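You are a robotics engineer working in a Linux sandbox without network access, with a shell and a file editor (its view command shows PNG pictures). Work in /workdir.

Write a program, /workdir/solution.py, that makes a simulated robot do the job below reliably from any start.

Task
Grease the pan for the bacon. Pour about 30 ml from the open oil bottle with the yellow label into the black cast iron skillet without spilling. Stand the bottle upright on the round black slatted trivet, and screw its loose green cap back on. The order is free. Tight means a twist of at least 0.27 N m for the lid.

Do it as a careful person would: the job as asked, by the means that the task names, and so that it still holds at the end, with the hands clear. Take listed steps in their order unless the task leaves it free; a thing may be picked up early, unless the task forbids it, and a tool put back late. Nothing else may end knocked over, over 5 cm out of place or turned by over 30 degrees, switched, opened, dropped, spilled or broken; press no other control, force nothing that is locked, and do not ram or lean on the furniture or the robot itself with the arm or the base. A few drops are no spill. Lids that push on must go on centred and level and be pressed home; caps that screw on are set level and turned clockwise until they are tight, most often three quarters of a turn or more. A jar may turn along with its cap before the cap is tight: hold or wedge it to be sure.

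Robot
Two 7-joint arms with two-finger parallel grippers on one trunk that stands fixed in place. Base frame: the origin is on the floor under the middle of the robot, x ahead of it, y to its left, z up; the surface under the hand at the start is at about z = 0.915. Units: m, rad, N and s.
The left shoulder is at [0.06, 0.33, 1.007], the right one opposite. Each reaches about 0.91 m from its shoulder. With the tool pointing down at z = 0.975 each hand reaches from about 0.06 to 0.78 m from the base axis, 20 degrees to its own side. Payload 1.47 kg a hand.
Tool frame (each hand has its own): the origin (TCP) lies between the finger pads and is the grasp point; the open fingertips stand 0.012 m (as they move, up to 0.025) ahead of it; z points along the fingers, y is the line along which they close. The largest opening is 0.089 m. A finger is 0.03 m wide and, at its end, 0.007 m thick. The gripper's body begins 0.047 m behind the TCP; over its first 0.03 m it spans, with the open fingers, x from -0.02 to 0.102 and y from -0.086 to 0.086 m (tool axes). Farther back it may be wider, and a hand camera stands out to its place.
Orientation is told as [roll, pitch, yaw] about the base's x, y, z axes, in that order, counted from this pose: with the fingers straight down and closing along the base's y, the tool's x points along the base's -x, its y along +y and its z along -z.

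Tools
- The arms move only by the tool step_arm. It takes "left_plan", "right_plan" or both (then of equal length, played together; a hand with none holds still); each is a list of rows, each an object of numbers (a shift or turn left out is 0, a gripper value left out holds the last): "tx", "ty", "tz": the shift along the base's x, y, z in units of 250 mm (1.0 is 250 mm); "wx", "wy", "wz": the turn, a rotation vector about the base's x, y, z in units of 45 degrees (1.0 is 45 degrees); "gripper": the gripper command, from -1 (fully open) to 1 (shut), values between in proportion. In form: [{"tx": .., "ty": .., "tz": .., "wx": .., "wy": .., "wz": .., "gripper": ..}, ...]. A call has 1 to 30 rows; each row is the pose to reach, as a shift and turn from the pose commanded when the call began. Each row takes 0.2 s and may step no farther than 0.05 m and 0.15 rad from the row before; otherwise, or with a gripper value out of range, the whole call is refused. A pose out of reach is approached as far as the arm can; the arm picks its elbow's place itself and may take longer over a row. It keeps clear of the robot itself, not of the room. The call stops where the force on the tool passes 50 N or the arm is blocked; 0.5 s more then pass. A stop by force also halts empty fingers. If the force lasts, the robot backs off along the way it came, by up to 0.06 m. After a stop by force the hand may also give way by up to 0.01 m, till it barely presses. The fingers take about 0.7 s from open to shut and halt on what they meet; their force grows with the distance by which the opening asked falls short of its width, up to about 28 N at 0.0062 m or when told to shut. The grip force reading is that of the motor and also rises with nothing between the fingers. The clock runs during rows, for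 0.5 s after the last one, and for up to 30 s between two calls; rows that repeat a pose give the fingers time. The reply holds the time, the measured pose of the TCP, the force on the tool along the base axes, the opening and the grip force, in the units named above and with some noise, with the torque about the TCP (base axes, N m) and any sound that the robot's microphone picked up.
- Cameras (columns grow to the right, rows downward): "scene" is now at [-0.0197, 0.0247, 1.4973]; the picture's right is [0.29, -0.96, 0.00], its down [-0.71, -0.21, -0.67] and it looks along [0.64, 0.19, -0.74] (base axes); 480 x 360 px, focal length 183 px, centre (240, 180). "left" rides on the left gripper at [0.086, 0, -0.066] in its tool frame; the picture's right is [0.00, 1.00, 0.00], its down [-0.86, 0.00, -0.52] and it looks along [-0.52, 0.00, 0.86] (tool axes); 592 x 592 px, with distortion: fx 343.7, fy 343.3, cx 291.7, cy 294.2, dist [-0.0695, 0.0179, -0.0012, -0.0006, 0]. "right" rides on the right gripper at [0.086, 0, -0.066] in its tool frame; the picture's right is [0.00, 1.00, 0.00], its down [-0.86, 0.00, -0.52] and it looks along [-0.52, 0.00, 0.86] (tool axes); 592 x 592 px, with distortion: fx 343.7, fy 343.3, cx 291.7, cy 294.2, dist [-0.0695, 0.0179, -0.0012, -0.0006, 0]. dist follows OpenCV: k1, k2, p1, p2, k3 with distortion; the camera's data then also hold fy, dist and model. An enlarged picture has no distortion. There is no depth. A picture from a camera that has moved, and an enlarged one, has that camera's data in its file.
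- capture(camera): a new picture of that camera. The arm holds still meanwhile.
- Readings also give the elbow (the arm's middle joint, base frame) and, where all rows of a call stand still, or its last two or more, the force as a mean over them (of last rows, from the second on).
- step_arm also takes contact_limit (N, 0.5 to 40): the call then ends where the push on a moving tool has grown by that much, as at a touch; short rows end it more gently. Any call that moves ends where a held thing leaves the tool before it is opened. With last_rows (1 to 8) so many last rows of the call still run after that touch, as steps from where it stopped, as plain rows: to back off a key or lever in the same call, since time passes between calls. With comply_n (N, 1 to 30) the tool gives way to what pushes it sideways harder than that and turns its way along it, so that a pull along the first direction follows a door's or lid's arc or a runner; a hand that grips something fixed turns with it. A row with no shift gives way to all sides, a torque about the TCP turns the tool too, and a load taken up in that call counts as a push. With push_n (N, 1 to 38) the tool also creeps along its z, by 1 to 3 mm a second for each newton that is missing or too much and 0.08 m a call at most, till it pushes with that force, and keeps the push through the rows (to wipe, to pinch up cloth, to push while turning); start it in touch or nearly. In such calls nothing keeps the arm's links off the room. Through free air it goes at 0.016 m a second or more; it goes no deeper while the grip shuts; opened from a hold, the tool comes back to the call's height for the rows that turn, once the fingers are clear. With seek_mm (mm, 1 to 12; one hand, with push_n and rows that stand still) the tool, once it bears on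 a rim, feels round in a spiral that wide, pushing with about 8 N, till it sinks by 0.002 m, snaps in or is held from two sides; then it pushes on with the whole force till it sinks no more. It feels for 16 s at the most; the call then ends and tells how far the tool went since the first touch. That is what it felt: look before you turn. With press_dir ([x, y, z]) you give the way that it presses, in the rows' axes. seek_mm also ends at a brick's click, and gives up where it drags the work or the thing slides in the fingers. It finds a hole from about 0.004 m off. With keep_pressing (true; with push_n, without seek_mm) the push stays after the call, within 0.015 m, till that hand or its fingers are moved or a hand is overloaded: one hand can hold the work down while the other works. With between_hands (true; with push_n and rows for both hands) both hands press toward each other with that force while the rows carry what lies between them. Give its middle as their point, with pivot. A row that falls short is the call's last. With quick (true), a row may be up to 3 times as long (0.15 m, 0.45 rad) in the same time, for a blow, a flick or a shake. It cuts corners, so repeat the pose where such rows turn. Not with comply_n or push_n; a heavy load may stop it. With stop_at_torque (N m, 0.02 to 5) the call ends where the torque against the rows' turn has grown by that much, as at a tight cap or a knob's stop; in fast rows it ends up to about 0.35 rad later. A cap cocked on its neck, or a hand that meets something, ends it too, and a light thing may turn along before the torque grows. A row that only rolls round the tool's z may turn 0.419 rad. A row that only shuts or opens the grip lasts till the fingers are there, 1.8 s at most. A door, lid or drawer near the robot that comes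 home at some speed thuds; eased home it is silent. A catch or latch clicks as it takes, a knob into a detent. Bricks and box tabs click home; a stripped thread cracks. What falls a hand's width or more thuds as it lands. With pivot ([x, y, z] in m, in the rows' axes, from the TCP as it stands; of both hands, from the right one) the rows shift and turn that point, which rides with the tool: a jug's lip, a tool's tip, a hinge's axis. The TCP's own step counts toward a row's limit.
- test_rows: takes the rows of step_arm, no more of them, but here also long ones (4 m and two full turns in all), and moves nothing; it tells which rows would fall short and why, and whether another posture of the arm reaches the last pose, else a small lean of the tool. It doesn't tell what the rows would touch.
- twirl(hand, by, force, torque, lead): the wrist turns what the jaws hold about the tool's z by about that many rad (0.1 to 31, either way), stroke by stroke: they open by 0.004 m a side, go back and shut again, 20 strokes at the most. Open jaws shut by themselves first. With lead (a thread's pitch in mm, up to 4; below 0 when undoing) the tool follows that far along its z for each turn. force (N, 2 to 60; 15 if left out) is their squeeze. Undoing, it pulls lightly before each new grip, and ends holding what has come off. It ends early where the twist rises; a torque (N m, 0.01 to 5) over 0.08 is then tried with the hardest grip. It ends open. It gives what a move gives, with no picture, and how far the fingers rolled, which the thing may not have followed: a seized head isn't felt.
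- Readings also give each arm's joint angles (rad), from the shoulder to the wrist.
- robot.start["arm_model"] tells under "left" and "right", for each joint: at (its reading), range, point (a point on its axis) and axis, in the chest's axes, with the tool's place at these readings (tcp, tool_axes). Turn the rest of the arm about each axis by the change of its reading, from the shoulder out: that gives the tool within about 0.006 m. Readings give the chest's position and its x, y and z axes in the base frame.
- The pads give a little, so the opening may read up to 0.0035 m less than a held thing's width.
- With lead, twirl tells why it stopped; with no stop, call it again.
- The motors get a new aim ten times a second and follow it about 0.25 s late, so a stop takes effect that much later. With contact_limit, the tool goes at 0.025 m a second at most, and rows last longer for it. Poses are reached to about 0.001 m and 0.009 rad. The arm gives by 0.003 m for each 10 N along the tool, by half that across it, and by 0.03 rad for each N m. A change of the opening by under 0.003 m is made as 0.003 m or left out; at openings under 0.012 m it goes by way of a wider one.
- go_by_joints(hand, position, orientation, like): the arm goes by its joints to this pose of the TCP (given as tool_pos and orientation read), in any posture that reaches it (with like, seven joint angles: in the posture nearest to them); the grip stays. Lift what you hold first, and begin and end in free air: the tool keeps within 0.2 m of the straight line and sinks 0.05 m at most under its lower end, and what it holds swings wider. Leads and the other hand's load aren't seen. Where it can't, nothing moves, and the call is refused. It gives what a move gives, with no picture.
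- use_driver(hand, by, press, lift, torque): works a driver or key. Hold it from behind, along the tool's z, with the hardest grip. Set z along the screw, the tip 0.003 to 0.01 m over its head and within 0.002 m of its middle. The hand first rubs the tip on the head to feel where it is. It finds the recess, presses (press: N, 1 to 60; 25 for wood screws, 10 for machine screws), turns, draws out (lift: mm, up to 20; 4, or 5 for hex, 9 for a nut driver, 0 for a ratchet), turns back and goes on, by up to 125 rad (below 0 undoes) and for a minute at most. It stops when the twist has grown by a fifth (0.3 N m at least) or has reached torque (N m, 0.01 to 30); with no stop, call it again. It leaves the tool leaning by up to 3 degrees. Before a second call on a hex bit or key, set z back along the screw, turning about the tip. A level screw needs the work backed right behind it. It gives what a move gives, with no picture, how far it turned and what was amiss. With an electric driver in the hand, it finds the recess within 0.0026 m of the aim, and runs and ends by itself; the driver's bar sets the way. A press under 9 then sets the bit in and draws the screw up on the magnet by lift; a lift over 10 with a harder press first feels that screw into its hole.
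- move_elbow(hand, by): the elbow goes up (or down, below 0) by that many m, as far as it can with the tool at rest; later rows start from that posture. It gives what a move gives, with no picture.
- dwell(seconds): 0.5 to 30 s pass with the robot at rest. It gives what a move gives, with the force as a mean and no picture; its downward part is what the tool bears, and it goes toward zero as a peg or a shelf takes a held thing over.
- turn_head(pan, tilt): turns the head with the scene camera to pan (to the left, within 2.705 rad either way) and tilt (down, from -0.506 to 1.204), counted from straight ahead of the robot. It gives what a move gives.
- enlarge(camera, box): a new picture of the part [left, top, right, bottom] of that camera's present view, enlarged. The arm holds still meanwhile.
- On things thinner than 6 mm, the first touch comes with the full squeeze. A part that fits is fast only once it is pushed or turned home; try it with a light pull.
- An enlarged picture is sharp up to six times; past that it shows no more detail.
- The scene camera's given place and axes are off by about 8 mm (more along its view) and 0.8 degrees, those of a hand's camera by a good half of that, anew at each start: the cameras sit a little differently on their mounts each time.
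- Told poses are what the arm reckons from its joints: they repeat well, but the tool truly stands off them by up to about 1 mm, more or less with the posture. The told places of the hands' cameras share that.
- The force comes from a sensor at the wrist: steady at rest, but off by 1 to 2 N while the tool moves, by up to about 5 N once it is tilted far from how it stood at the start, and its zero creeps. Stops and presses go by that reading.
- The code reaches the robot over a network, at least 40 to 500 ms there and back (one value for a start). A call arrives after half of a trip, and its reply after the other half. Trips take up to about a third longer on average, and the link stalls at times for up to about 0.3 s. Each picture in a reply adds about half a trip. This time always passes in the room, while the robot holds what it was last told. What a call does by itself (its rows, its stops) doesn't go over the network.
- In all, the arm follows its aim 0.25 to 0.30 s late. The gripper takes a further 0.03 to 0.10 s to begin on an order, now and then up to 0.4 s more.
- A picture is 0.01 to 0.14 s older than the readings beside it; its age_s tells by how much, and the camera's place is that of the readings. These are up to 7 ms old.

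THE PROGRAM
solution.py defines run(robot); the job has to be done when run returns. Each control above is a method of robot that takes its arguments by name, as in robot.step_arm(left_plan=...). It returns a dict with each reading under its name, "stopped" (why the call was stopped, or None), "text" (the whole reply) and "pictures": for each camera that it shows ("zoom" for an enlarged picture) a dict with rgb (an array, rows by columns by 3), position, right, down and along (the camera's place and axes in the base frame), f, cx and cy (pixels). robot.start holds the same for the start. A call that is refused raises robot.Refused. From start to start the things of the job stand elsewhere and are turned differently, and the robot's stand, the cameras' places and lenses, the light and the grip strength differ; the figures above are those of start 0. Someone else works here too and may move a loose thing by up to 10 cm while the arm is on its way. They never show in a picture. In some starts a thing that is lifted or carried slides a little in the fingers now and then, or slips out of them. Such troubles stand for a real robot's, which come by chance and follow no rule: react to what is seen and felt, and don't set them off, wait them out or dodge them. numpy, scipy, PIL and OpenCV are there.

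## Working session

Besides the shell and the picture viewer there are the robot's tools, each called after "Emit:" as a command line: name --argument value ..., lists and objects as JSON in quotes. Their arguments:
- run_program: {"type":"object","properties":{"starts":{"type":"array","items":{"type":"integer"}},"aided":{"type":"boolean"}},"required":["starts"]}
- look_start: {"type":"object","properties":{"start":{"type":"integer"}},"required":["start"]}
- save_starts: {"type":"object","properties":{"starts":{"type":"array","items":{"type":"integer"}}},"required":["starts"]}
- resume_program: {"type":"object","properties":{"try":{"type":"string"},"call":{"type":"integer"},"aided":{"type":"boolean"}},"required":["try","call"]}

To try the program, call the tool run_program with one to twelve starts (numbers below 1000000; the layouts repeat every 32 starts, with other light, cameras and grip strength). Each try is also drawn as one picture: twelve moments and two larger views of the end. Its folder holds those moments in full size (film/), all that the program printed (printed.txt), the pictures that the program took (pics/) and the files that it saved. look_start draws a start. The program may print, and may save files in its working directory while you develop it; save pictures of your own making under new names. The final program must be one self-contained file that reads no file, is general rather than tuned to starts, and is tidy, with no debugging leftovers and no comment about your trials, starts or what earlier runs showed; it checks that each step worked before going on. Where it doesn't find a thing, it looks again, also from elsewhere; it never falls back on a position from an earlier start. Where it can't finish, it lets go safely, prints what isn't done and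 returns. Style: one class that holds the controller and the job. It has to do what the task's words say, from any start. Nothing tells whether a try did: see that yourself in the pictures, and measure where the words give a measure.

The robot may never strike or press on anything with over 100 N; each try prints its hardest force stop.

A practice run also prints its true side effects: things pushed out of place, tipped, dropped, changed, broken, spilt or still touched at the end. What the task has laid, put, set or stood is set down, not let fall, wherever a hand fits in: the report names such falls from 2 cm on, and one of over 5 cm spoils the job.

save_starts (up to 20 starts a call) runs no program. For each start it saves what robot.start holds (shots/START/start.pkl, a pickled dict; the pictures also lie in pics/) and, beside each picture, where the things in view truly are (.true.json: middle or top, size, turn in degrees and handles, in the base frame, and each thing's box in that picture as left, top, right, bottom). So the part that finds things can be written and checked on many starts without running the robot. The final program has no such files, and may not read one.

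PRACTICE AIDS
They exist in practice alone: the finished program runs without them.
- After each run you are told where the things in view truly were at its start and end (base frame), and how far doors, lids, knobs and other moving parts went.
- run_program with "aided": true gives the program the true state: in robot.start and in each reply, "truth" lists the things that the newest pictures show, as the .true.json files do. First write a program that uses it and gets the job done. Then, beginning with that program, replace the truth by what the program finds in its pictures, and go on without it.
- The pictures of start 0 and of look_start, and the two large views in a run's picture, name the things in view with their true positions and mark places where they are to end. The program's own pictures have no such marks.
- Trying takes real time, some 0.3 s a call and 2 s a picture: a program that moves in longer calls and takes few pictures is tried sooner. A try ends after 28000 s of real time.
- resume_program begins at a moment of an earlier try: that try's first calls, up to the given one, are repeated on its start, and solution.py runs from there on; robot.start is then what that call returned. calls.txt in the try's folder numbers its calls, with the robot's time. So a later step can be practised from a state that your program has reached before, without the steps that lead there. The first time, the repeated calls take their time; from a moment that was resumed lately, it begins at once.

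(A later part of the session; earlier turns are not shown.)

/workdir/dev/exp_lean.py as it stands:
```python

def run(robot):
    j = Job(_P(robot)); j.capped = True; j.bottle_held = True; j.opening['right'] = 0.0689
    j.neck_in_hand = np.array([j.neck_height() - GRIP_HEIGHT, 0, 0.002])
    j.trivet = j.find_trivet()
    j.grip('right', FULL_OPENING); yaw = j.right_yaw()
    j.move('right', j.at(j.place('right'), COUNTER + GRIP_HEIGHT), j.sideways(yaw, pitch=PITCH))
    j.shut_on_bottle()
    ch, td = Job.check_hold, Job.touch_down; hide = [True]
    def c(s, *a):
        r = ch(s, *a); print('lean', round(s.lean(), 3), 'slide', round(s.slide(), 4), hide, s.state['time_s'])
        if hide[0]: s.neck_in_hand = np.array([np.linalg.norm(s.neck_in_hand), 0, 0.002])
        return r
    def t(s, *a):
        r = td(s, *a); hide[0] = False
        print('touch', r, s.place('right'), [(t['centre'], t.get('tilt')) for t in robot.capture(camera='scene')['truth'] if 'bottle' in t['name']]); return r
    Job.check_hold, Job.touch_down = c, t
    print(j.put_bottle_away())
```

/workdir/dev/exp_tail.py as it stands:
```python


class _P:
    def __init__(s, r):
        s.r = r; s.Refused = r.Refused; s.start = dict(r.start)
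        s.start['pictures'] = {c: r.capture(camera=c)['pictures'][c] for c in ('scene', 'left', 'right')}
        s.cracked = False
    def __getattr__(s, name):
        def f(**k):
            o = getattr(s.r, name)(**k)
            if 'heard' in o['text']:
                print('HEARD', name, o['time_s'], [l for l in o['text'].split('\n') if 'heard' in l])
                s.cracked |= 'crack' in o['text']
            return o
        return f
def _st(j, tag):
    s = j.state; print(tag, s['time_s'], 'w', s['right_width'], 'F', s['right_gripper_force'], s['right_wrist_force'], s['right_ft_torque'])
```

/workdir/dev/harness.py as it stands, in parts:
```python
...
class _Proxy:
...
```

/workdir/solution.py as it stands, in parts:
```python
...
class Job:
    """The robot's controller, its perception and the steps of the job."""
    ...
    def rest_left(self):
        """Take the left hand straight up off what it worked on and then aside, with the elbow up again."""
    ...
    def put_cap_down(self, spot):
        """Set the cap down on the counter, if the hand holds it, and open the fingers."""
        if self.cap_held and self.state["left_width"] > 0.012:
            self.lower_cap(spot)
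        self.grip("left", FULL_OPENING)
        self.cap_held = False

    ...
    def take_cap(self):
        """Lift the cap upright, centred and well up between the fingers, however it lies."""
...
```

Emit:
resume_program --try "055_start103" --call 152 --aided true

```text
start 103: the program crashed; ended at 260 s after 13 calls; force stops 0; side effects: oil is still touched; picture: runs/056_start103/film.png
truly, at the start (base frame, m): sunflower oil bottle middle [0.475, 0.147, 1.051], turned 15.0 degrees; cast iron skillet middle [0.858, -0.124, 0.954], turned -1.0 degrees; trivet top [0.398, -0.422, 0.933], turned -141.0 degrees; lid middle [0.36, -0.03, 0.924], turned -90.0 degrees; pepper mill middle [0.4, 0.4, 1.005], turned -90.0 degrees
truly, at the end (base frame, m): sunflower oil bottle middle [0.411, 0.105, 1.052], turned 35.0 degrees; cast iron skillet middle [0.858, -0.124, 0.954], turned -1.0 degrees; trivet top [0.398, -0.422, 0.933], turned -141.0 degrees; lid middle [0.411, 0.105, 1.183], turned -81.0 degrees; pepper mill middle [0.4, 0.4, 1.005], turned -90.0 degrees
truly, parts that move: disposer button slides from 0 (shut) to 6 (open) mm: -0 at the start, -0 to -0 on the way, -0 at the end; soap spout collar turns from 0 (shut) to 60 (open) degrees: 0 at the start, 0 to 0 on the way, 0 at the end; soap pump slides from 0 (shut) to 14 (open) mm: -0 at the start, -0 to -0 on the way, -0 at the end
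Traceback (most recent call last):
  File "solution.py", line 1130, in run
    j.trivet = j.find_trivet()
               ~~~~~~~~~~~~~^^
  File "solution.py", line 493, in find_trivet
    raise RuntimeError("the trivet was not found")
RuntimeError: the trivet was not found
```

```bash
cd /workdir; sed -i 's/j.trivet = j.find_trivet()/j.trivet = np.array([0.398,-0.422,0.928])/' dev/exp_lean.py; (cat dev/job.py dev/exp_tail.py; echo "PITCH = 0.2"; cat dev/exp_lean.py) > solution.py
```

```text
(no output)
```

Emit:
resume_program --try "055_start103" --call 152 --aided true

```text
start 103: the program ran to its end; ended at 308 s after 52 calls; force stops 0; side effects: none; picture: runs/057_start103/film.png
truly, at the start (base frame, m): sunflower oil bottle middle [0.475, 0.147, 1.051], turned 15.0 degrees; cast iron skillet middle [0.858, -0.124, 0.954], turned -1.0 degrees; trivet top [0.398, -0.422, 0.933], turned -141.0 degrees; lid middle [0.36, -0.03, 0.924], turned -90.0 degrees; pepper mill middle [0.4, 0.4, 1.005], turned -90.0 degrees
truly, at the end (base frame, m): sunflower oil bottle middle [0.403, -0.401, 1.069], turned 6.0 degrees; cast iron skillet middle [0.858, -0.124, 0.954], turned -1.0 degrees; lid middle [0.403, -0.401, 1.201], turned -110.0 degrees; pepper mill middle [0.4, 0.4, 1.005], turned -90.0 degrees; trivet middle [0.398, -0.422, 0.924], turned -141.0 degrees
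truly, parts that move: soap pump slides from 0 (shut) to 14 (open) mm: -0 at the start, -0 to -0 on the way, -0 at the end; disposer button slides from 0 (shut) to 6 (open) mm: -0 at the start, -0 to -0 on the way, -0 at the end; soap spout collar turns from 0 (shut) to 60 (open) degrees: 0 at the start, 0 to 0 on the way, 0 at the end
lean 0.214 slide 0.0066 [True] 265.9
lean 0.237 slide 0.0102 [True] 272.7
lean 0.238 slide 0.0103 [True] 276.7
touch True [ 0.3919 -0.4112  1.0469] [([0.399, -0.402, 1.073], 9)]
lean 0.244 slide 0.0108 [False] 287.4
touch True [ 0.3927 -0.4109  1.0556] [([0.396, -0.407, 1.072], 5)]
lean 0.224 slide 0.0233 [False] 294.9
True
```

```bash
cd /workdir; cp dev/job.py solution.py; wc -l runs/047_start800000/calls.txt; tail -5 runs/047_start800000/calls.txt; cat runs/047_start800000/printed.txt; ls runs/047_start800000
```

```text
587 runs/047_start800000/calls.txt
583 809.6 s step_arm
584 811.5 s step_arm
585 812.7 s turn_head
586 812.8 s capture
587 812.9 s enlarge
Trouble: the bottle's neck is not seen under the cap
Trouble: the bottle's neck is not seen under the cap
Trouble: the cap was not found
Trouble: the cap was not found
Trouble: the cap was not found
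Trouble: the cap was not found
About 30 ml of oil are in the skillet.
Not done: screw the cap on.
calls.txt
film
film.png
pics
printed.txt
solution.py
```

```bash
cd /workdir; awk '{printf "%s:%s ", $1, substr($4,1,2)}' runs/047_start800000/calls.txt | cut -c1-4000 | tr ' ' '\n' | sed -n 250,590p | tr '\n' ' '
```

```text
250:ca 251:en 252:st 253:dw 254:st 255:dw 256:st 257:dw 258:st 259:dw 260:st 261:ca 262:st 263:st 264:go 265:go 266:en 267:st 268:tu 269:ca 270:en 271:st 272:tu 273:ca 274:en 275:tu 276:ca 277:st 278:st 279:tu 280:ca 281:en 282:st 283:en 284:tu 285:ca 286:st 287:tu 288:ca 289:en 290:st 291:st 292:dw 293:st 294:dw 295:st 296:st 297:st 298:st 299:tu 300:ca 301:tu 302:ca 303:en 304:st 305:st 306:ca 307:st 308:ca 309:st 310:en 311:st 312:en 313:dw 314:st 315:st 316:tu 317:ca 318:en 319:st 320:tu 321:ca 322:en 323:tu 324:ca 325:tu 326:ca 327:tu 328:ca 329:ca 330:ca 331:tu 332:ca 333:st 334:tu 335:ca 336:en 337:st 338:en 339:tu 340:ca 341:st 342:tu 343:ca 344:en 345:st 346:st 347:dw 348:st 349:dw 350:st 351:st 352:st 353:st 354:tu 355:ca 356:tu 357:ca 358:en 359:st 360:st 361:ca 362:st 363:ca 364:st 365:en 366:st 367:en 368:dw 369:st 370:st 371:tu 372:ca 373:en 374:st 375:tu 376:ca 377:en 378:tu 379:ca 380:tu 381:ca 382:tu 383:ca 384:ca 385:ca 386:tu 387:ca 388:st 389:tu 390:ca 391:en 392:st 393:en 394:tu 395:ca 396:st 397:tu 398:ca 399:en 400:st 401:st 402:dw 403:st 404:dw 405:tu 406:ca 407:en 408:st 409:st 410:st 411:st 412:tu 413:ca 414:tu 415:ca 416:en 417:st 418:st 419:ca 420:st 421:ca 422:st 423:st 424:st 425:en 426:st 427:en 428:dw 429:st 430:st 431:tu 432:ca 433:en 434:st 435:tu 436:ca 437:en 438:tu 439:ca 440:tu 441:ca 442:tu 443:ca 444:ca 445:ca 446:tu 447:ca 448:st 449:tu 450:ca 451:en 452:st 453:en 454:tu 455:ca 456:st 457:tu 458:ca 459:en 460:st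 461:st 462:dw 463:st 464:dw 465:st 466:st 467:st 468:st 469:tu 470:ca 471:tu 472:ca 473:en 474:st 475:st 476:ca 477:st 478:ca 479:st 480:en 481:st 482:en 483:dw 484:st 485:st 486:tu 487:ca 488:en 489:st 490:tu 491:ca 492:en 493:tu 494:ca 495:tu 496:ca 497:tu 498:ca 499:ca 500:ca 501:tu 502:ca 503:st 504:tu 505:ca 506:en 507:st 508:en 509:tu 510:ca 511:st 512:tu 513:ca 514:en 515:st 516:st 517:dw 518:st 519:dw 520:st 521:st 522:st 523:st 524:st 525:tu 526:ca 527:tu 528:ca 529:en 530:st 531:st 532:ca 533:st 534:ca 535:st 536:st 537:en 538:st 539:en 540:dw 541:st 542:st 543:tu 544:ca 545:en 546:st 547:st 548:dw 549:st 550:dw 551:tu 552:ca 553:en 554:st 555:en 556:st 557:dw 558:st 559:st 560:tu 561:ca 562:en 563:st 564:tu 565:ca 566:en 567:tu 568:ca 569:st 570:tu 571:ca 572:en 573:tu 574:ca 575:st 576:st 577:dw 578:st 579:dw 580:ca 581:st 582:st 583:st 584:st 585:tu 586:ca 587:en 
```

View /workdir/runs/047_start800000/film.png

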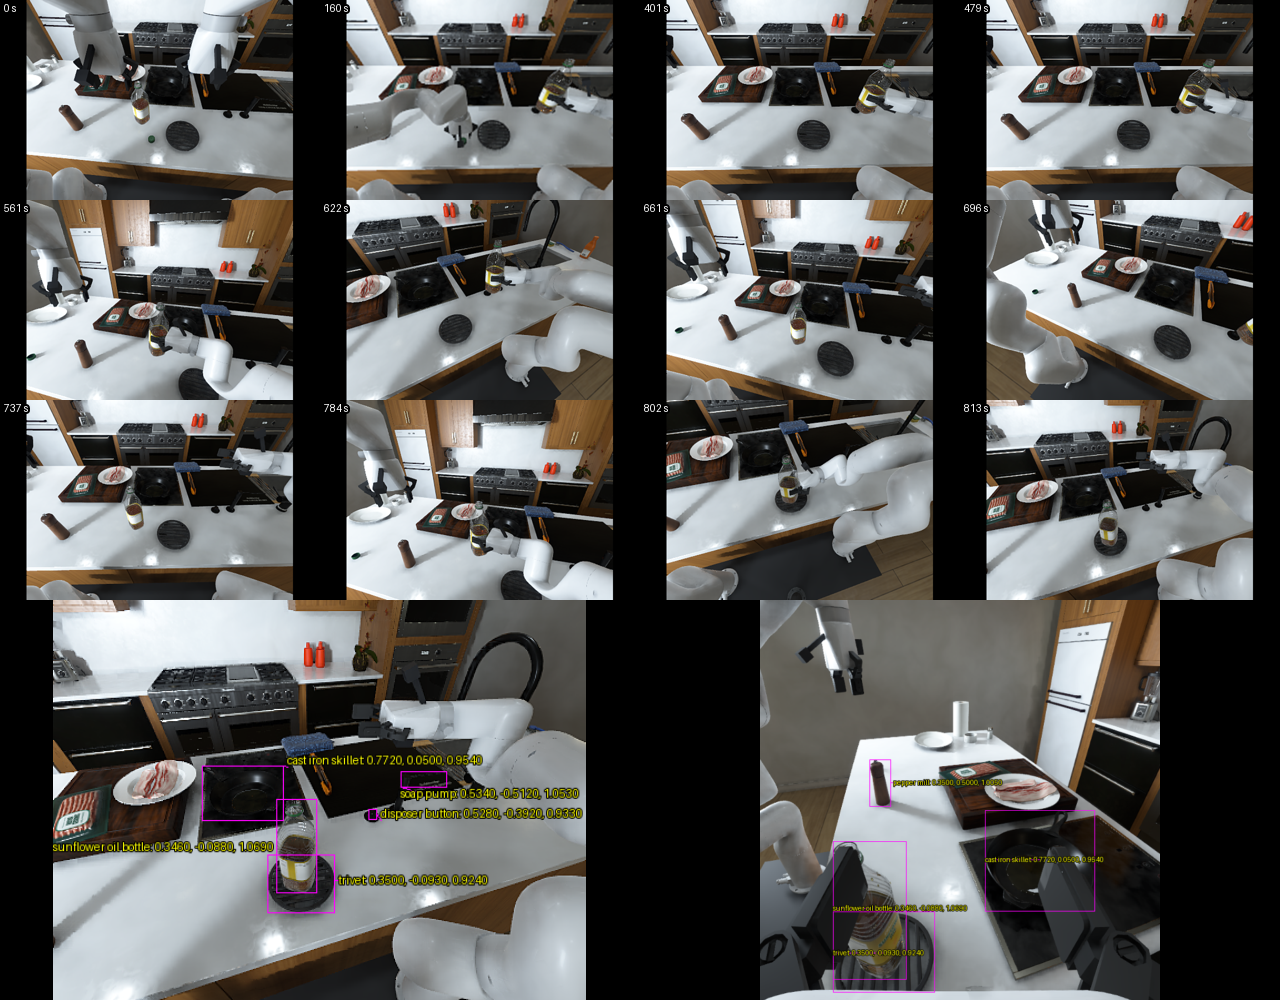

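```bash
cd /workdir; (cat dev/job.py dev/harness.py dev/exp_tail.py; cat <<'E'

def run(robot):
    j = Job(_Proxy(_P(robot))); j.poured_ml = 30.0; j.get_ready = lambda: None
    j.run()
E
) > solution.py
```

```text
(no output)
```

Emit:
resume_program --try "047_start800000" --call 353 --aided true

```text
start 800000: the program ran to its end; ended at 1139 s after 466 calls; force stops 0; side effects: oil/cap on the floor; picture: runs/058_start800000/film.png
truly, at the start (base frame, m): sunflower oil bottle middle [0.443, 0.144, 1.051], turned 51.0 degrees; cast iron skillet middle [0.772, 0.05, 0.954], turned 39.0 degrees; trivet top [0.35, -0.093, 0.933], turned 85.0 degrees; trivet middle [0.35, -0.093, 0.924], turned 85.0 degrees; lid middle [0.31, 0.07, 0.924], turned -90.0 degrees
truly, at the end (base frame, m): sunflower oil bottle middle [0.35, -0.084, 1.069], turned 58.0 degrees; cast iron skillet middle [0.772, 0.05, 0.954], turned 39.0 degrees; pepper mill middle [0.35, 0.5, 1.005], turned -90.0 degrees; soap pump middle [0.534, -0.512, 1.053], slid to -0.0 (shut 0.0, open 0.014); disposer button middle [0.528, -0.392, 0.933], slid to -0.0 (shut 0.0, open 0.006); trivet middle [0.35, -0.093, 0.924], turned 85.0 degrees
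truly, parts that move: soap pump slides from 0 (shut) to 14 (open) mm: -0 at the start, -0 to -0 on the way, -0 at the end; soap spout collar turns from 0 (shut) to 60 (open) degrees: 0 at the start, 0 to 0 on the way, 0 at the end; disposer button slides from 0 (shut) to 6 (open) mm: -0 at the start, -0 to -0 on the way, -0 at the end
Trouble: the cap was not found
Trouble: the cap was not found
Trouble: the cap was not found
Trouble: the cap was not found
Trouble: the cap was not found
Trouble: the cap was not found
About 30 ml of oil are in the skillet.
Not done: screw the cap on.
```

```bash
cd /workdir; cp dev/job.py solution.py; grep -E "lid|loose_cap|fit_cap" runs/058_start800000/trace.txt | head -40 | cut -c1-170; ls runs/058_start800000/pics | head -50 | tr '\n' ' '
```

```text
 550.0      search fit_cap [0.7206, 0.497, 0.924] 0.18 LOW
 550.0      search fit_loose_cap [0.6738, 0.63, 0.9333] 0.12 LOW
 550.0    fit_loose_cap (<view 12>,(0.44,0.22),(0.3,0.72,0)) -> None
 552.0      search fit_cap [0.7084, 0.5261, 0.924] 0.12 LOW
 552.0      search fit_loose_cap [0.6758, 0.6188, 0.9333] 0.05 LOW
 552.0    fit_loose_cap (<view 13>,(0.44,0.22),(0.3,0.72,0)) -> None
 554.3      search fit_cap [0.6429, 0.002, 0.924] 0.02 LOW
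 554.3      search fit_loose_cap [0.64, -0.0088, 0.9333] 0.01 LOW
 554.3    fit_loose_cap (<view 14>,(0.44,0.22),(0.3,0.72,0)) -> None
 554.3      search fit_cap [0.6925, 0.4533, 0.924] 0.10 LOW
 554.3      search fit_loose_cap [0.7135, 0.6195, 0.9333] 0.03 LOW
 554.3    fit_loose_cap (<view 15>,(0.44,0.22),(0.3,0.72,0)) -> None
 554.3      search fit_cap [0.6989, 0.7089, 0.924] 0.08 LOW
 554.3      search fit_loose_cap [0.689, 0.6572, 0.9333] 0.04 LOW
 554.3    fit_loose_cap (<view 16>,(0.44,0.22),(0.3,0.72,0)) -> None
 561.9      search fit_cap [0.7163, 0.4969, 0.924] 0.22 LOW
 561.9      search fit_loose_cap [0.708, 0.4838, 0.9333] 0.10 LOW
 561.9    fit_loose_cap (<view 17>,(0.44,0.22),(0.3,0.72,0)) -> None
 636.0      search fit_cap [0.715, 0.4993, 0.924] 0.19 LOW
 636.0      search fit_loose_cap [0.6732, 0.628, 0.9333] 0.08 LOW
 636.0    fit_loose_cap (<view 37>,(0.44,0.22),(0.3,0.72,0)) -> None
 638.0      search fit_cap [0.6805, 0.6372, 0.924] 0.12 LOW
 638.0      search fit_loose_cap [0.6802, 0.6358, 0.9333] 0.06 LOW
 638.0    fit_loose_cap (<view 38>,(0.44,0.22),(0.3,0.72,0)) -> None
 640.2      search fit_cap [0.6041, 0.0683, 0.924] 0.02 LOW
 640.2      search fit_loose_cap [0.6028, 0.0795, 0.9333] 0.02 LOW
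 640.2    fit_loose_cap (<view 39>,(0.44,0.22),(0.3,0.72,0)) -> None
 640.2      search fit_cap [0.6935, 0.4536, 0.924] 0.10 LOW
 640.2      search fit_loose_cap [0.6385, 0.6008, 0.9333] 0.03 LOW
 640.2    fit_loose_cap (<view 40>,(0.44,0.22),(0.3,0.72,0)) -> None
 640.2      search fit_cap [0.6761, 0.7621, 0.924] 0.10 LOW
 640.2      search fit_loose_cap [0.5142, -0.3415, 0.9333] 0.06 LOW
 640.2    fit_loose_cap (<view 41>,(0.44,0.22),(0.3,0.72,0)) -> None
 648.0      search fit_cap [0.7159, 0.4966, 0.924] 0.21 LOW
 648.0      search fit_loose_cap [0.708, 0.4848, 0.9333] 0.08 LOW
 648.0    fit_loose_cap (<view 42>,(0.44,0.22),(0.3,0.72,0)) -> None
 723.8      search fit_cap [0.7166, 0.4983, 0.924] 0.19 LOW
 723.8      search fit_loose_cap [0.717, 0.484, 0.9333] 0.11 LOW
 723.8    fit_loose_cap (<view 62>,(0.44,0.22),(0.3,0.72,0)) -> None
 725.8      search fit_cap [0.7201, 0.5037, 0.924] 0.14 LOW
398_scene.json 398_scene.png 399_left.json 399_left.png 400_right.json 400_right.png 401_right.json 401_right.png 403_scene.json 403_scene.png 405_scene.json 405_scene.png 406_zoom.json 406_zoom.png 409_right.json 409_right.png 411_right.json 411_right.png 415_zoom.json 415_zoom.png 417_zoom.json 417_zoom.png 426_scene.json 426_scene.png 427_zoom.json 427_zoom.png 430_scene.json 430_scene.png 431_zoom.json 431_zoom.png 433_scene.json 433_scene.png 435_scene.json 435_scene.png 437_scene.json 437_scene.png 438_left.json 438_left.png 439_right.json 439_right.png 441_scene.json 441_scene.png 444_scene.json 444_scene.png 445_zoom.json 445_zoom.png 447_zoom.json 447_zoom.png 449_scene.json 449_scene.png 
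```

View /workdir/runs/058_start800000/pics/435_scene.png

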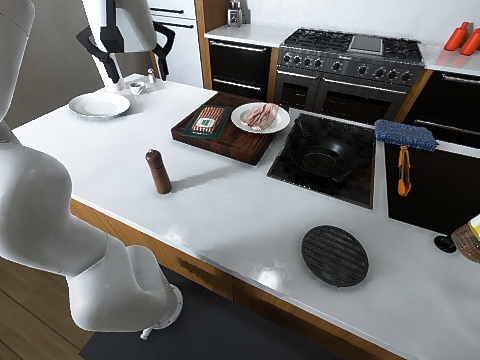

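```bash
cd /workdir; (cat dev/job.py; cat <<'E'

_pour0 = Job.pour
def _far(s):
    s.poured_ml = 30.0
    s.take_cap(); s.put_cap_down(np.array([0.42, 0.80])); s.rest_left()
    return True
Job.pour = _far
E
cat dev/harness.py) > solution.py
```

```text
(no output)
```

Emit:
run_program --starts '[800000,30]' --aided true

```text
start 800000: the program ran to its end; ended at 693 s after 526 calls; force stops 0; side effects: none; picture: runs/059_start800000/film.png
truly, at the start (base frame, m): sunflower oil bottle middle [0.443, 0.144, 1.051], turned 51.0 degrees; cast iron skillet middle [0.772, 0.05, 0.954], turned 39.0 degrees; trivet top [0.35, -0.093, 0.933], turned 85.0 degrees; trivet middle [0.35, -0.093, 0.924], turned 85.0 degrees; lid middle [0.31, 0.07, 0.924], turned -90.0 degrees
truly, at the end (base frame, m): sunflower oil bottle middle [0.35, -0.091, 1.069], turned 56.0 degrees; cast iron skillet middle [0.772, 0.05, 0.954], turned 39.0 degrees; pepper mill middle [0.35, 0.5, 1.005], turned -90.0 degrees; lid middle [0.418, 0.816, 0.924], turned -85.0 degrees; soap pump middle [0.534, -0.512, 1.053], slid to -0.0 (shut 0.0, open 0.014); disposer button middle [0.528, -0.392, 0.933], slid to -0.0 (shut 0.0, open 0.006); trivet middle [0.35, -0.093, 0.924], turned 85.0 degrees
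truly, parts that move: soap pump slides from 0 (shut) to 14 (open) mm: -0 at the start, -0 to -0 on the way, -0 at the end; soap spout collar turns from 0 (shut) to 60 (open) degrees: 0 at the start, 0 to 0 on the way, 0 at the end; disposer button slides from 0 (shut) to 6 (open) mm: -0 at the start, -0 to -0 on the way, -0 at the end
Trouble: the left hand did not get to [0.42 0.82 1.11]: out of reach
Trouble: the left hand did not get to [0.38 0.71 1.26]: out of reach
Trouble: the left hand did not get to [0.38 0.71 1.26]: out of reach
Trouble: the left hand did not get to [0.38 0.71 1.26]: out of reach
Trouble: the left hand did not get to [0.38 0.71 1.26]: out of reach
Trouble: the left hand did not get to [0.38 0.71 1.26]: out of reach
Trouble: the left hand did not get to [0.38 0.71 1.26]: out of reach
Trouble: the left hand did not get to [0.38 0.71 1.26]: out of reach
Trouble: the left hand did not get to [0.38 0.71 1.26]: out of reach
Trouble: the left hand did not get to [0.38 0.7  1.26]: out of reach
Trouble: the left hand did not get to [0.38 0.7  1.26]: out of reach
Trouble: the left hand did not get to [0.38 0.7  1.26]: out of reach
Trouble: the left hand did not get to [0.38 0.7  1.26]: out of reach
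About 30 ml of oil are in the skillet.
Not done: screw the cap on.

start 30: the program ran to its end; ended at 2337 s after 1492 calls; force stops 0; side effects: oil tipped; spilled 559 ml or g; something was spilt; picture: runs/059_start30/film.png
truly, at the start (base frame, m): sunflower oil bottle middle [0.427, 0.16, 1.051], turned 177.0 degrees; cast iron skillet middle [0.955, -0.213, 0.954], turned -6.0 degrees; trivet top [0.54, -0.236, 0.933], turned -162.0 degrees; lid middle [0.51, -0.08, 0.924], turned -90.0 degrees
truly, at the end (base frame, m): sunflower oil bottle middle [0.488, 0.003, 0.955], turned -146.0 degrees; cast iron skillet middle [0.955, -0.213, 0.954], turned -6.0 degrees; trivet top [0.553, -0.23, 0.933], turned -161.0 degrees; trivet middle [0.553, -0.23, 0.924], turned -161.0 degrees; lid middle [0.49, -0.126, 0.924], turned -89.0 degrees; pepper mill middle [0.55, 0.35, 1.005], turned -90.0 degrees
Trouble: the left hand did not get to [ 0.49 -0.13  0.98]: out of reach
Trouble: the left hand did not get to [ 0.49 -0.13  1.13]: out of reach
Trouble: the left hand did not get to [ 0.49 -0.13  0.98]: out of reach
Trouble: the cap could not be picked up
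Trouble: the cap could not be picked up
Trouble: the cap could not be picked up
Trouble: the cap could not be picked up
Trouble: no standing oil bottle was found
Trouble: no standing oil bottle was found
Trouble: no standing oil bottle was found
Trouble: no standing oil bottle was found
Trouble: no standing oil bottle was found
Trouble: no standing oil bottle was found
Trouble: no standing oil bottle was found
Trouble: no standing oil bottle was found
Trouble: no standing oil bottle was found
Trouble: no standing oil bottle was found
Trouble: no standing oil bottle was found
Trouble: no standing oil bottle was found
About 30 ml of oil are in the skillet.
Not done: pour the oil, screw the cap on, stand the bottle on the trivet.
```

```bash
cd /workdir; cp dev/job.py solution.py; sed -n 1,130p runs/059_start30/trace.txt | cut -c1-230
```

```text
   2.5  change_posture (left,[0.28, 0.42, 1.34],<arr>,(0,-0.4,0,1.4,0,2,-2)) -> None
   7.8  change_posture (right,[0.44, -0.26, 1.32],<arr>,(-0.5,-0.4,0,2.1,1.4,1.6,-1.9)) -> None
   9.3   TRUE bottle [0.427, 0.16, 1.051] 177.0 0 
   9.3   TRUE skillet [0.955, -0.213, 0.954] -6.0 0 
   9.3   TRUE trivet [0.54, -0.236, 0.924] -162.0 0 
   9.3   TRUE lid [0.51, -0.08, 0.924] -90.0 0 
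   9.3   TRUE mill [0.55, 0.35, 1.005] -90.0 0 
   9.3     search fit_trivet [0.5265, -0.2375, 0.928] 0.95 
   9.3   fit_trivet (<view 1>,(0.47,-0.1),(0.3,0.55,0),0.5) -> [0.5265, -0.2375, 0.928]
   9.3  find_trivet () -> [0.5265, -0.2375, 0.928]
   9.3 get_ready () -> None
   9.3    rest_left () -> None
   9.3       search fit_cap [0.5012, -0.0825, 0.924] 0.91 
   9.3     fit_loose_cap (<view 2>,(0.44,0.22),(0.3,0.72,0)) -> [0.5012, -0.0825, 0.924]
   9.3    find_cap () -> [0.5012, -0.0825, 0.924]
  13.8     grip (left,0.0887) -> 0.0888
  19.1      search calibrate_hand_camera [0.0023, 0.0045, 0.0009] 114.31 
  19.1     TRUE bottle [0.489, -0.002, 0.955] -149.0 90 
  19.1     TRUE lid [0.49, -0.126, 0.924] -89.0 0 
  19.1       search fit_cap [0.4903, -0.1265, 0.924] 0.87 
  19.1     fit_loose_cap (<view 4>,[0.5012, -0.0825, 0.924],(0.12,0.12,0)) -> [0.4903, -0.1265, 0.924]
  19.1    grip_cap ([0.5012, -0.0825, 0.924],<arr>,0.942) -> False
  21.6     grip (left,0.0887) -> 0.0888
  21.6    put_cap_down ([0.5006, -0.0827, 1.1101]) -> None
  28.9     change_posture (left,[0.28, 0.42, 1.34],<arr>,(0,-0.4,0,1.4,0,2,-2)) -> None
  28.9    rest_left () -> None
  28.9     TRUE bottle [0.486, -0.003, 0.955] -149.0 90 
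  28.9       search fit_cap [0.4831, -0.129, 0.924] 0.96 
  28.9     fit_loose_cap (<view 5>,(0.44,0.22),(0.3,0.72,0)) -> [0.4831, -0.129, 0.924]
  28.9    find_cap () -> [0.4831, -0.129, 0.924]
  31.8     grip (left,0.0887) -> 0.0888
  37.4      search calibrate_hand_camera [0.0028, 0.0043, 0.001] 117.24 
  37.4       search fit_cap [0.4904, -0.1262, 0.924] 0.80 
  37.4     fit_loose_cap (<view 7>,[0.4831, -0.129, 0.924],(0.12,0.12,0)) -> [0.4904, -0.1262, 0.924]
  40.0      search calibrate_hand_camera [0.0026, 0.0038, 0.0012] 122.78 
  40.0       search fit_cap [0.4901, -0.1263, 0.924] 0.88 
  40.0     fit_loose_cap (<view 8>,[0.4904, -0.1262, 0.924],(0.12,0.12,0)) -> [0.4901, -0.1263, 0.924]
  42.9     grip (left,0.062) -> 0.062
  45.8     CALL 23 step_arm [0.4401, -0.2601, 1.3197] [0.4912, -0.1275, 0.9532] ["stopped in row 8 (left hand): the force on the tool changed by as much as was asked; the commanded pose now lies on the row's line, as far along as 
  45.8    grip_cap ([0.4831, -0.129, 0.924],<arr>,0.942) -> False
  47.8     grip (left,0.0887) -> 0.0888
  47.8    put_cap_down ([0.4912, -0.1275, 0.9532]) -> None
  49.8     CALL 25 step_arm [0.44, -0.26, 1.3197] [0.4908, -0.1262, 1.1048] ['left hand out of reach, approached as far as the arm can: row 6 (row 6: the arm is stretched; short by 0.016 m and 0.0 rad)']
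  56.1     change_posture (left,[0.28, 0.42, 1.34],<arr>,(0,-0.4,0,1.4,0,2,-2)) -> None
  56.1    rest_left () -> None
  56.1     TRUE bottle [0.489, 0.0, 0.955] -148.0 90 
  56.1       search fit_cap [0.4823, -0.1286, 0.924] 0.96 
  56.1     fit_loose_cap (<view 9>,(0.44,0.22),(0.3,0.72,0)) -> [0.4823, -0.1286, 0.924]
  56.1    find_cap () -> [0.4823, -0.1286, 0.924]
  58.9     grip (left,0.0887) -> 0.0888
  64.8      search calibrate_hand_camera [0.0023, 0.0046, 0.0008] 122.41 
  64.8       search fit_cap [0.4905, -0.1259, 0.924] 0.82 
  64.8     fit_loose_cap (<view 11>,[0.4823, -0.1286, 0.924],(0.12,0.12,0)) -> [0.4905, -0.1259, 0.924]
  67.5      search calibrate_hand_camera [0.0019, 0.0044, 0.0017] 122.61 
  67.5       search fit_cap [0.4901, -0.1257, 0.924] 0.87 
  67.5     fit_loose_cap (<view 12>,[0.4905, -0.1259, 0.924],(0.12,0.12,0)) -> [0.4901, -0.1257, 0.924]
  70.6     grip (left,0.062) -> 0.062
  73.5     CALL 36 step_arm [0.4401, -0.2601, 1.3197] [0.4906, -0.1272, 0.9533] ["stopped in row 8 (left hand): the force on the tool changed by as much as was asked; the commanded pose now lies on the row's line, as far along as 
  73.5    grip_cap ([0.4823, -0.1286, 0.924],<arr>,0.942) -> False
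  75.6     grip (left,0.0887) -> 0.0888
  75.6    put_cap_down ([0.4906, -0.1272, 0.9533]) -> None
  77.6     CALL 38 step_arm [0.44, -0.26, 1.3197] [0.4894, -0.1259, 1.1046] ['left hand out of reach, approached as far as the arm can: row 6 (row 6: the arm is stretched; short by 0.016 m and 0.0 rad)']
  83.9     change_posture (left,[0.28, 0.42, 1.34],<arr>,(0,-0.4,0,1.4,0,2,-2)) -> None
  83.9    rest_left () -> None
  83.9       search fit_cap [0.4823, -0.129, 0.924] 0.96 
  83.9     fit_loose_cap (<view 13>,(0.44,0.22),(0.3,0.72,0)) -> [0.4823, -0.129, 0.924]
  83.9    find_cap () -> [0.4823, -0.129, 0.924]
  86.9     grip (left,0.0887) -> 0.0888
  92.7      search calibrate_hand_camera [0.0023, 0.0043, 0.0009] 123.17 
  92.7       search fit_cap [0.4905, -0.126, 0.924] 0.82 
  92.7     fit_loose_cap (<view 15>,[0.4823, -0.129, 0.924],(0.12,0.12,0)) -> [0.4905, -0.126, 0.924]
  95.0     CALL 46 step_arm [0.4401, -0.2601, 1.3197] [0.4858, -0.1297, 1.0664] ['left hand out of reach, approached as far as the arm can: row 3 (row 3: joint 4 at its end (1 is at the shoulder); short by 0.037 m and 0.0 rad)']
  96.1     CALL 47 step_arm [0.4401, -0.2601, 1.3197] [0.4869, -0.1294, 1.064] ['left hand out of reach, approached as far as the arm can: row 1 (row 1: joint 4 at its end (1 is at the shoulder); short by 0.018 m and 0.0 rad)']
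  96.1   stand_upright () -> None
  97.7    grip (left,0.0887) -> 0.0888
  97.7   return_cap () -> None
  99.0    CALL 49 step_arm [0.4401, -0.26, 1.3197] [0.4865, -0.1286, 1.0983] ['left hand out of reach, approached as far as the arm can: row 2 (row 2: the arm is stretched; short by 0.014 m and 0.0 rad)']
 100.1    CALL 50 step_arm [0.4401, -0.2601, 1.3197] [0.4865, -0.1282, 1.0999] ['left hand out of reach, approached as far as the arm can: row 1 (row 1: the arm is stretched; short by 0.014 m and 0.0 rad)']
 100.1     rest_right () -> None
 100.1    clear_bottle () -> None
 100.1   return_bottle () -> None
 100.1   rest_right () -> None
 100.1  let_go () -> None
 101.1     CALL 51 step_arm [0.4401, -0.2601, 1.3197] [0.4852, -0.1283, 1.1028] ['left hand out of reach, approached as far as the arm can: row 1 (row 1: the arm is stretched; short by 0.012 m and 0.0 rad)']
 107.4     change_posture (left,[0.28, 0.42, 1.34],<arr>,(0,-0.4,0,1.4,0,2,-2)) -> None
 107.4    rest_left () -> None
 107.4       search fit_cap [0.482, -0.1286, 0.924] 0.96 
 107.4     fit_loose_cap (<view 16>,(0.44,0.22),(0.3,0.72,0)) -> [0.482, -0.1286, 0.924]
 107.4    find_cap () -> [0.482, -0.1286, 0.924]
 110.4     grip (left,0.0887) -> 0.0888
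 115.8      search calibrate_hand_camera [0.0023, 0.0039, 0.0014] 121.96 
 115.8       search fit_cap [0.4904, -0.1263, 0.924] 0.82 
 115.8     fit_loose_cap (<view 18>,[0.482, -0.1286, 0.924],(0.12,0.12,0)) -> [0.4904, -0.1263, 0.924]
 118.7      search calibrate_hand_camera [0.002, 0.0043, 0.0012] 123.05 
 118.7       search fit_cap [0.4904, -0.1258, 0.924] 0.88 
 118.7     fit_loose_cap (<view 19>,[0.4904, -0.1263, 0.924],(0.12,0.12,0)) -> [0.4904, -0.1258, 0.924]
 121.5     grip (left,0.062) -> 0.062
 124.3     CALL 62 step_arm [0.4401, -0.2601, 1.3197] [0.4912, -0.126, 0.9529] ["stopped in row 8 (left hand): the force on the tool changed by as much as was asked; the commanded pose now lies on the row's line, as far along as t
 124.3    grip_cap ([0.482, -0.1286, 0.924],<arr>,0.942) -> False
 126.4     grip (left,0.0887) -> 0.0888
 126.4    put_cap_down ([0.4912, -0.126, 0.9529]) -> None
 128.4     CALL 64 step_arm [0.44, -0.26, 1.3197] [0.4906, -0.1243, 1.1039] ['left hand out of reach, approached as far as the arm can: row 6 (row 6: the arm is stretched; short by 0.017 m and 0.0 rad)']
 134.6     change_posture (left,[0.28, 0.42, 1.34],<arr>,(0,-0.4,0,1.4,0,2,-2)) -> None
 134.6    rest_left () -> None
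 134.6       search fit_cap [0.4823, -0.129, 0.924] 0.95 
 134.6     fit_loose_cap (<view 20>,(0.44,0.22),(0.3,0.72,0)) -> [0.4823, -0.129, 0.924]
 134.6    find_cap () -> [0.4823, -0.129, 0.924]
 137.5     grip (left,0.0887) -> 0.0888
 143.0      search calibrate_hand_camera [0.0024, 0.0039, 0.0012] 122.78 
 143.0       search fit_cap [0.4904, -0.1266, 0.924] 0.82 
 143.0     fit_loose_cap (<view 22>,[0.4823, -0.129, 0.924],(0.12,0.12,0)) -> [0.4904, -0.1266, 0.924]
 145.7      search calibrate_hand_camera [0.0021, 0.0046, 0.0017] 123.38 
 145.7       search fit_cap [0.4901, -0.1256, 0.924] 0.88 
 145.7     fit_loose_cap (<view 23>,[0.4904, -0.1266, 0.924],(0.12,0.12,0)) -> [0.4901, -0.1256, 0.924]
 148.4     grip (left,0.062) -> 0.062
 151.2     CALL 75 step_arm [0.44, -0.2601, 1.3197] [0.4906, -0.1264, 0.9534] ["stopped in row 8 (left hand): the force on the tool changed by as much as was asked; the commanded pose now lies on the row's line, as far along as th
 151.2    grip_cap ([0.4823, -0.129, 0.924],<arr>,0.942) -> False
 153.1     grip (left,0.0887) -> 0.0888
 153.1    put_cap_down ([0.4906, -0.1264, 0.9534]) -> None
 155.2     CALL 77 step_arm [0.4402, -0.2602, 1.3196] [0.4902, -0.1252, 1.105] ['left hand out of reach, approached as far as the arm can: row 6 (row 6: the arm is stretched; short by 0.015 m and 0.0 rad)']
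 161.4     change_posture (left,[0.28, 0.42, 1.34],<arr>,(0,-0.4,0,1.4,0,2,-2)) -> None
 161.4    rest_left () -> None
 161.4     TRUE trivet [0.541, -0.238, 0.924] -161.0 0 
 161.4       search fit_cap [0.4823, -0.129, 0.924] 0.96 
 161.4     fit_loose_cap (<view 24>,(0.44,0.22),(0.3,0.72,0)) -> [0.4823, -0.129, 0.924]
 161.4    find_cap () -> [0.4823, -0.129, 0.924]
 164.4     grip (left,0.0887) -> 0.0888
 169.9      search calibrate_hand_camera [0.0021, 0.0041, 0.0014] 123.40 
 169.9       search fit_cap [0.4906, -0.1263, 0.924] 0.82 
 169.9     fit_loose_cap (<view 26>,[0.4823, -0.129, 0.924],(0.12,0.12,0)) -> [0.4906, -0.1263, 0.924]
```

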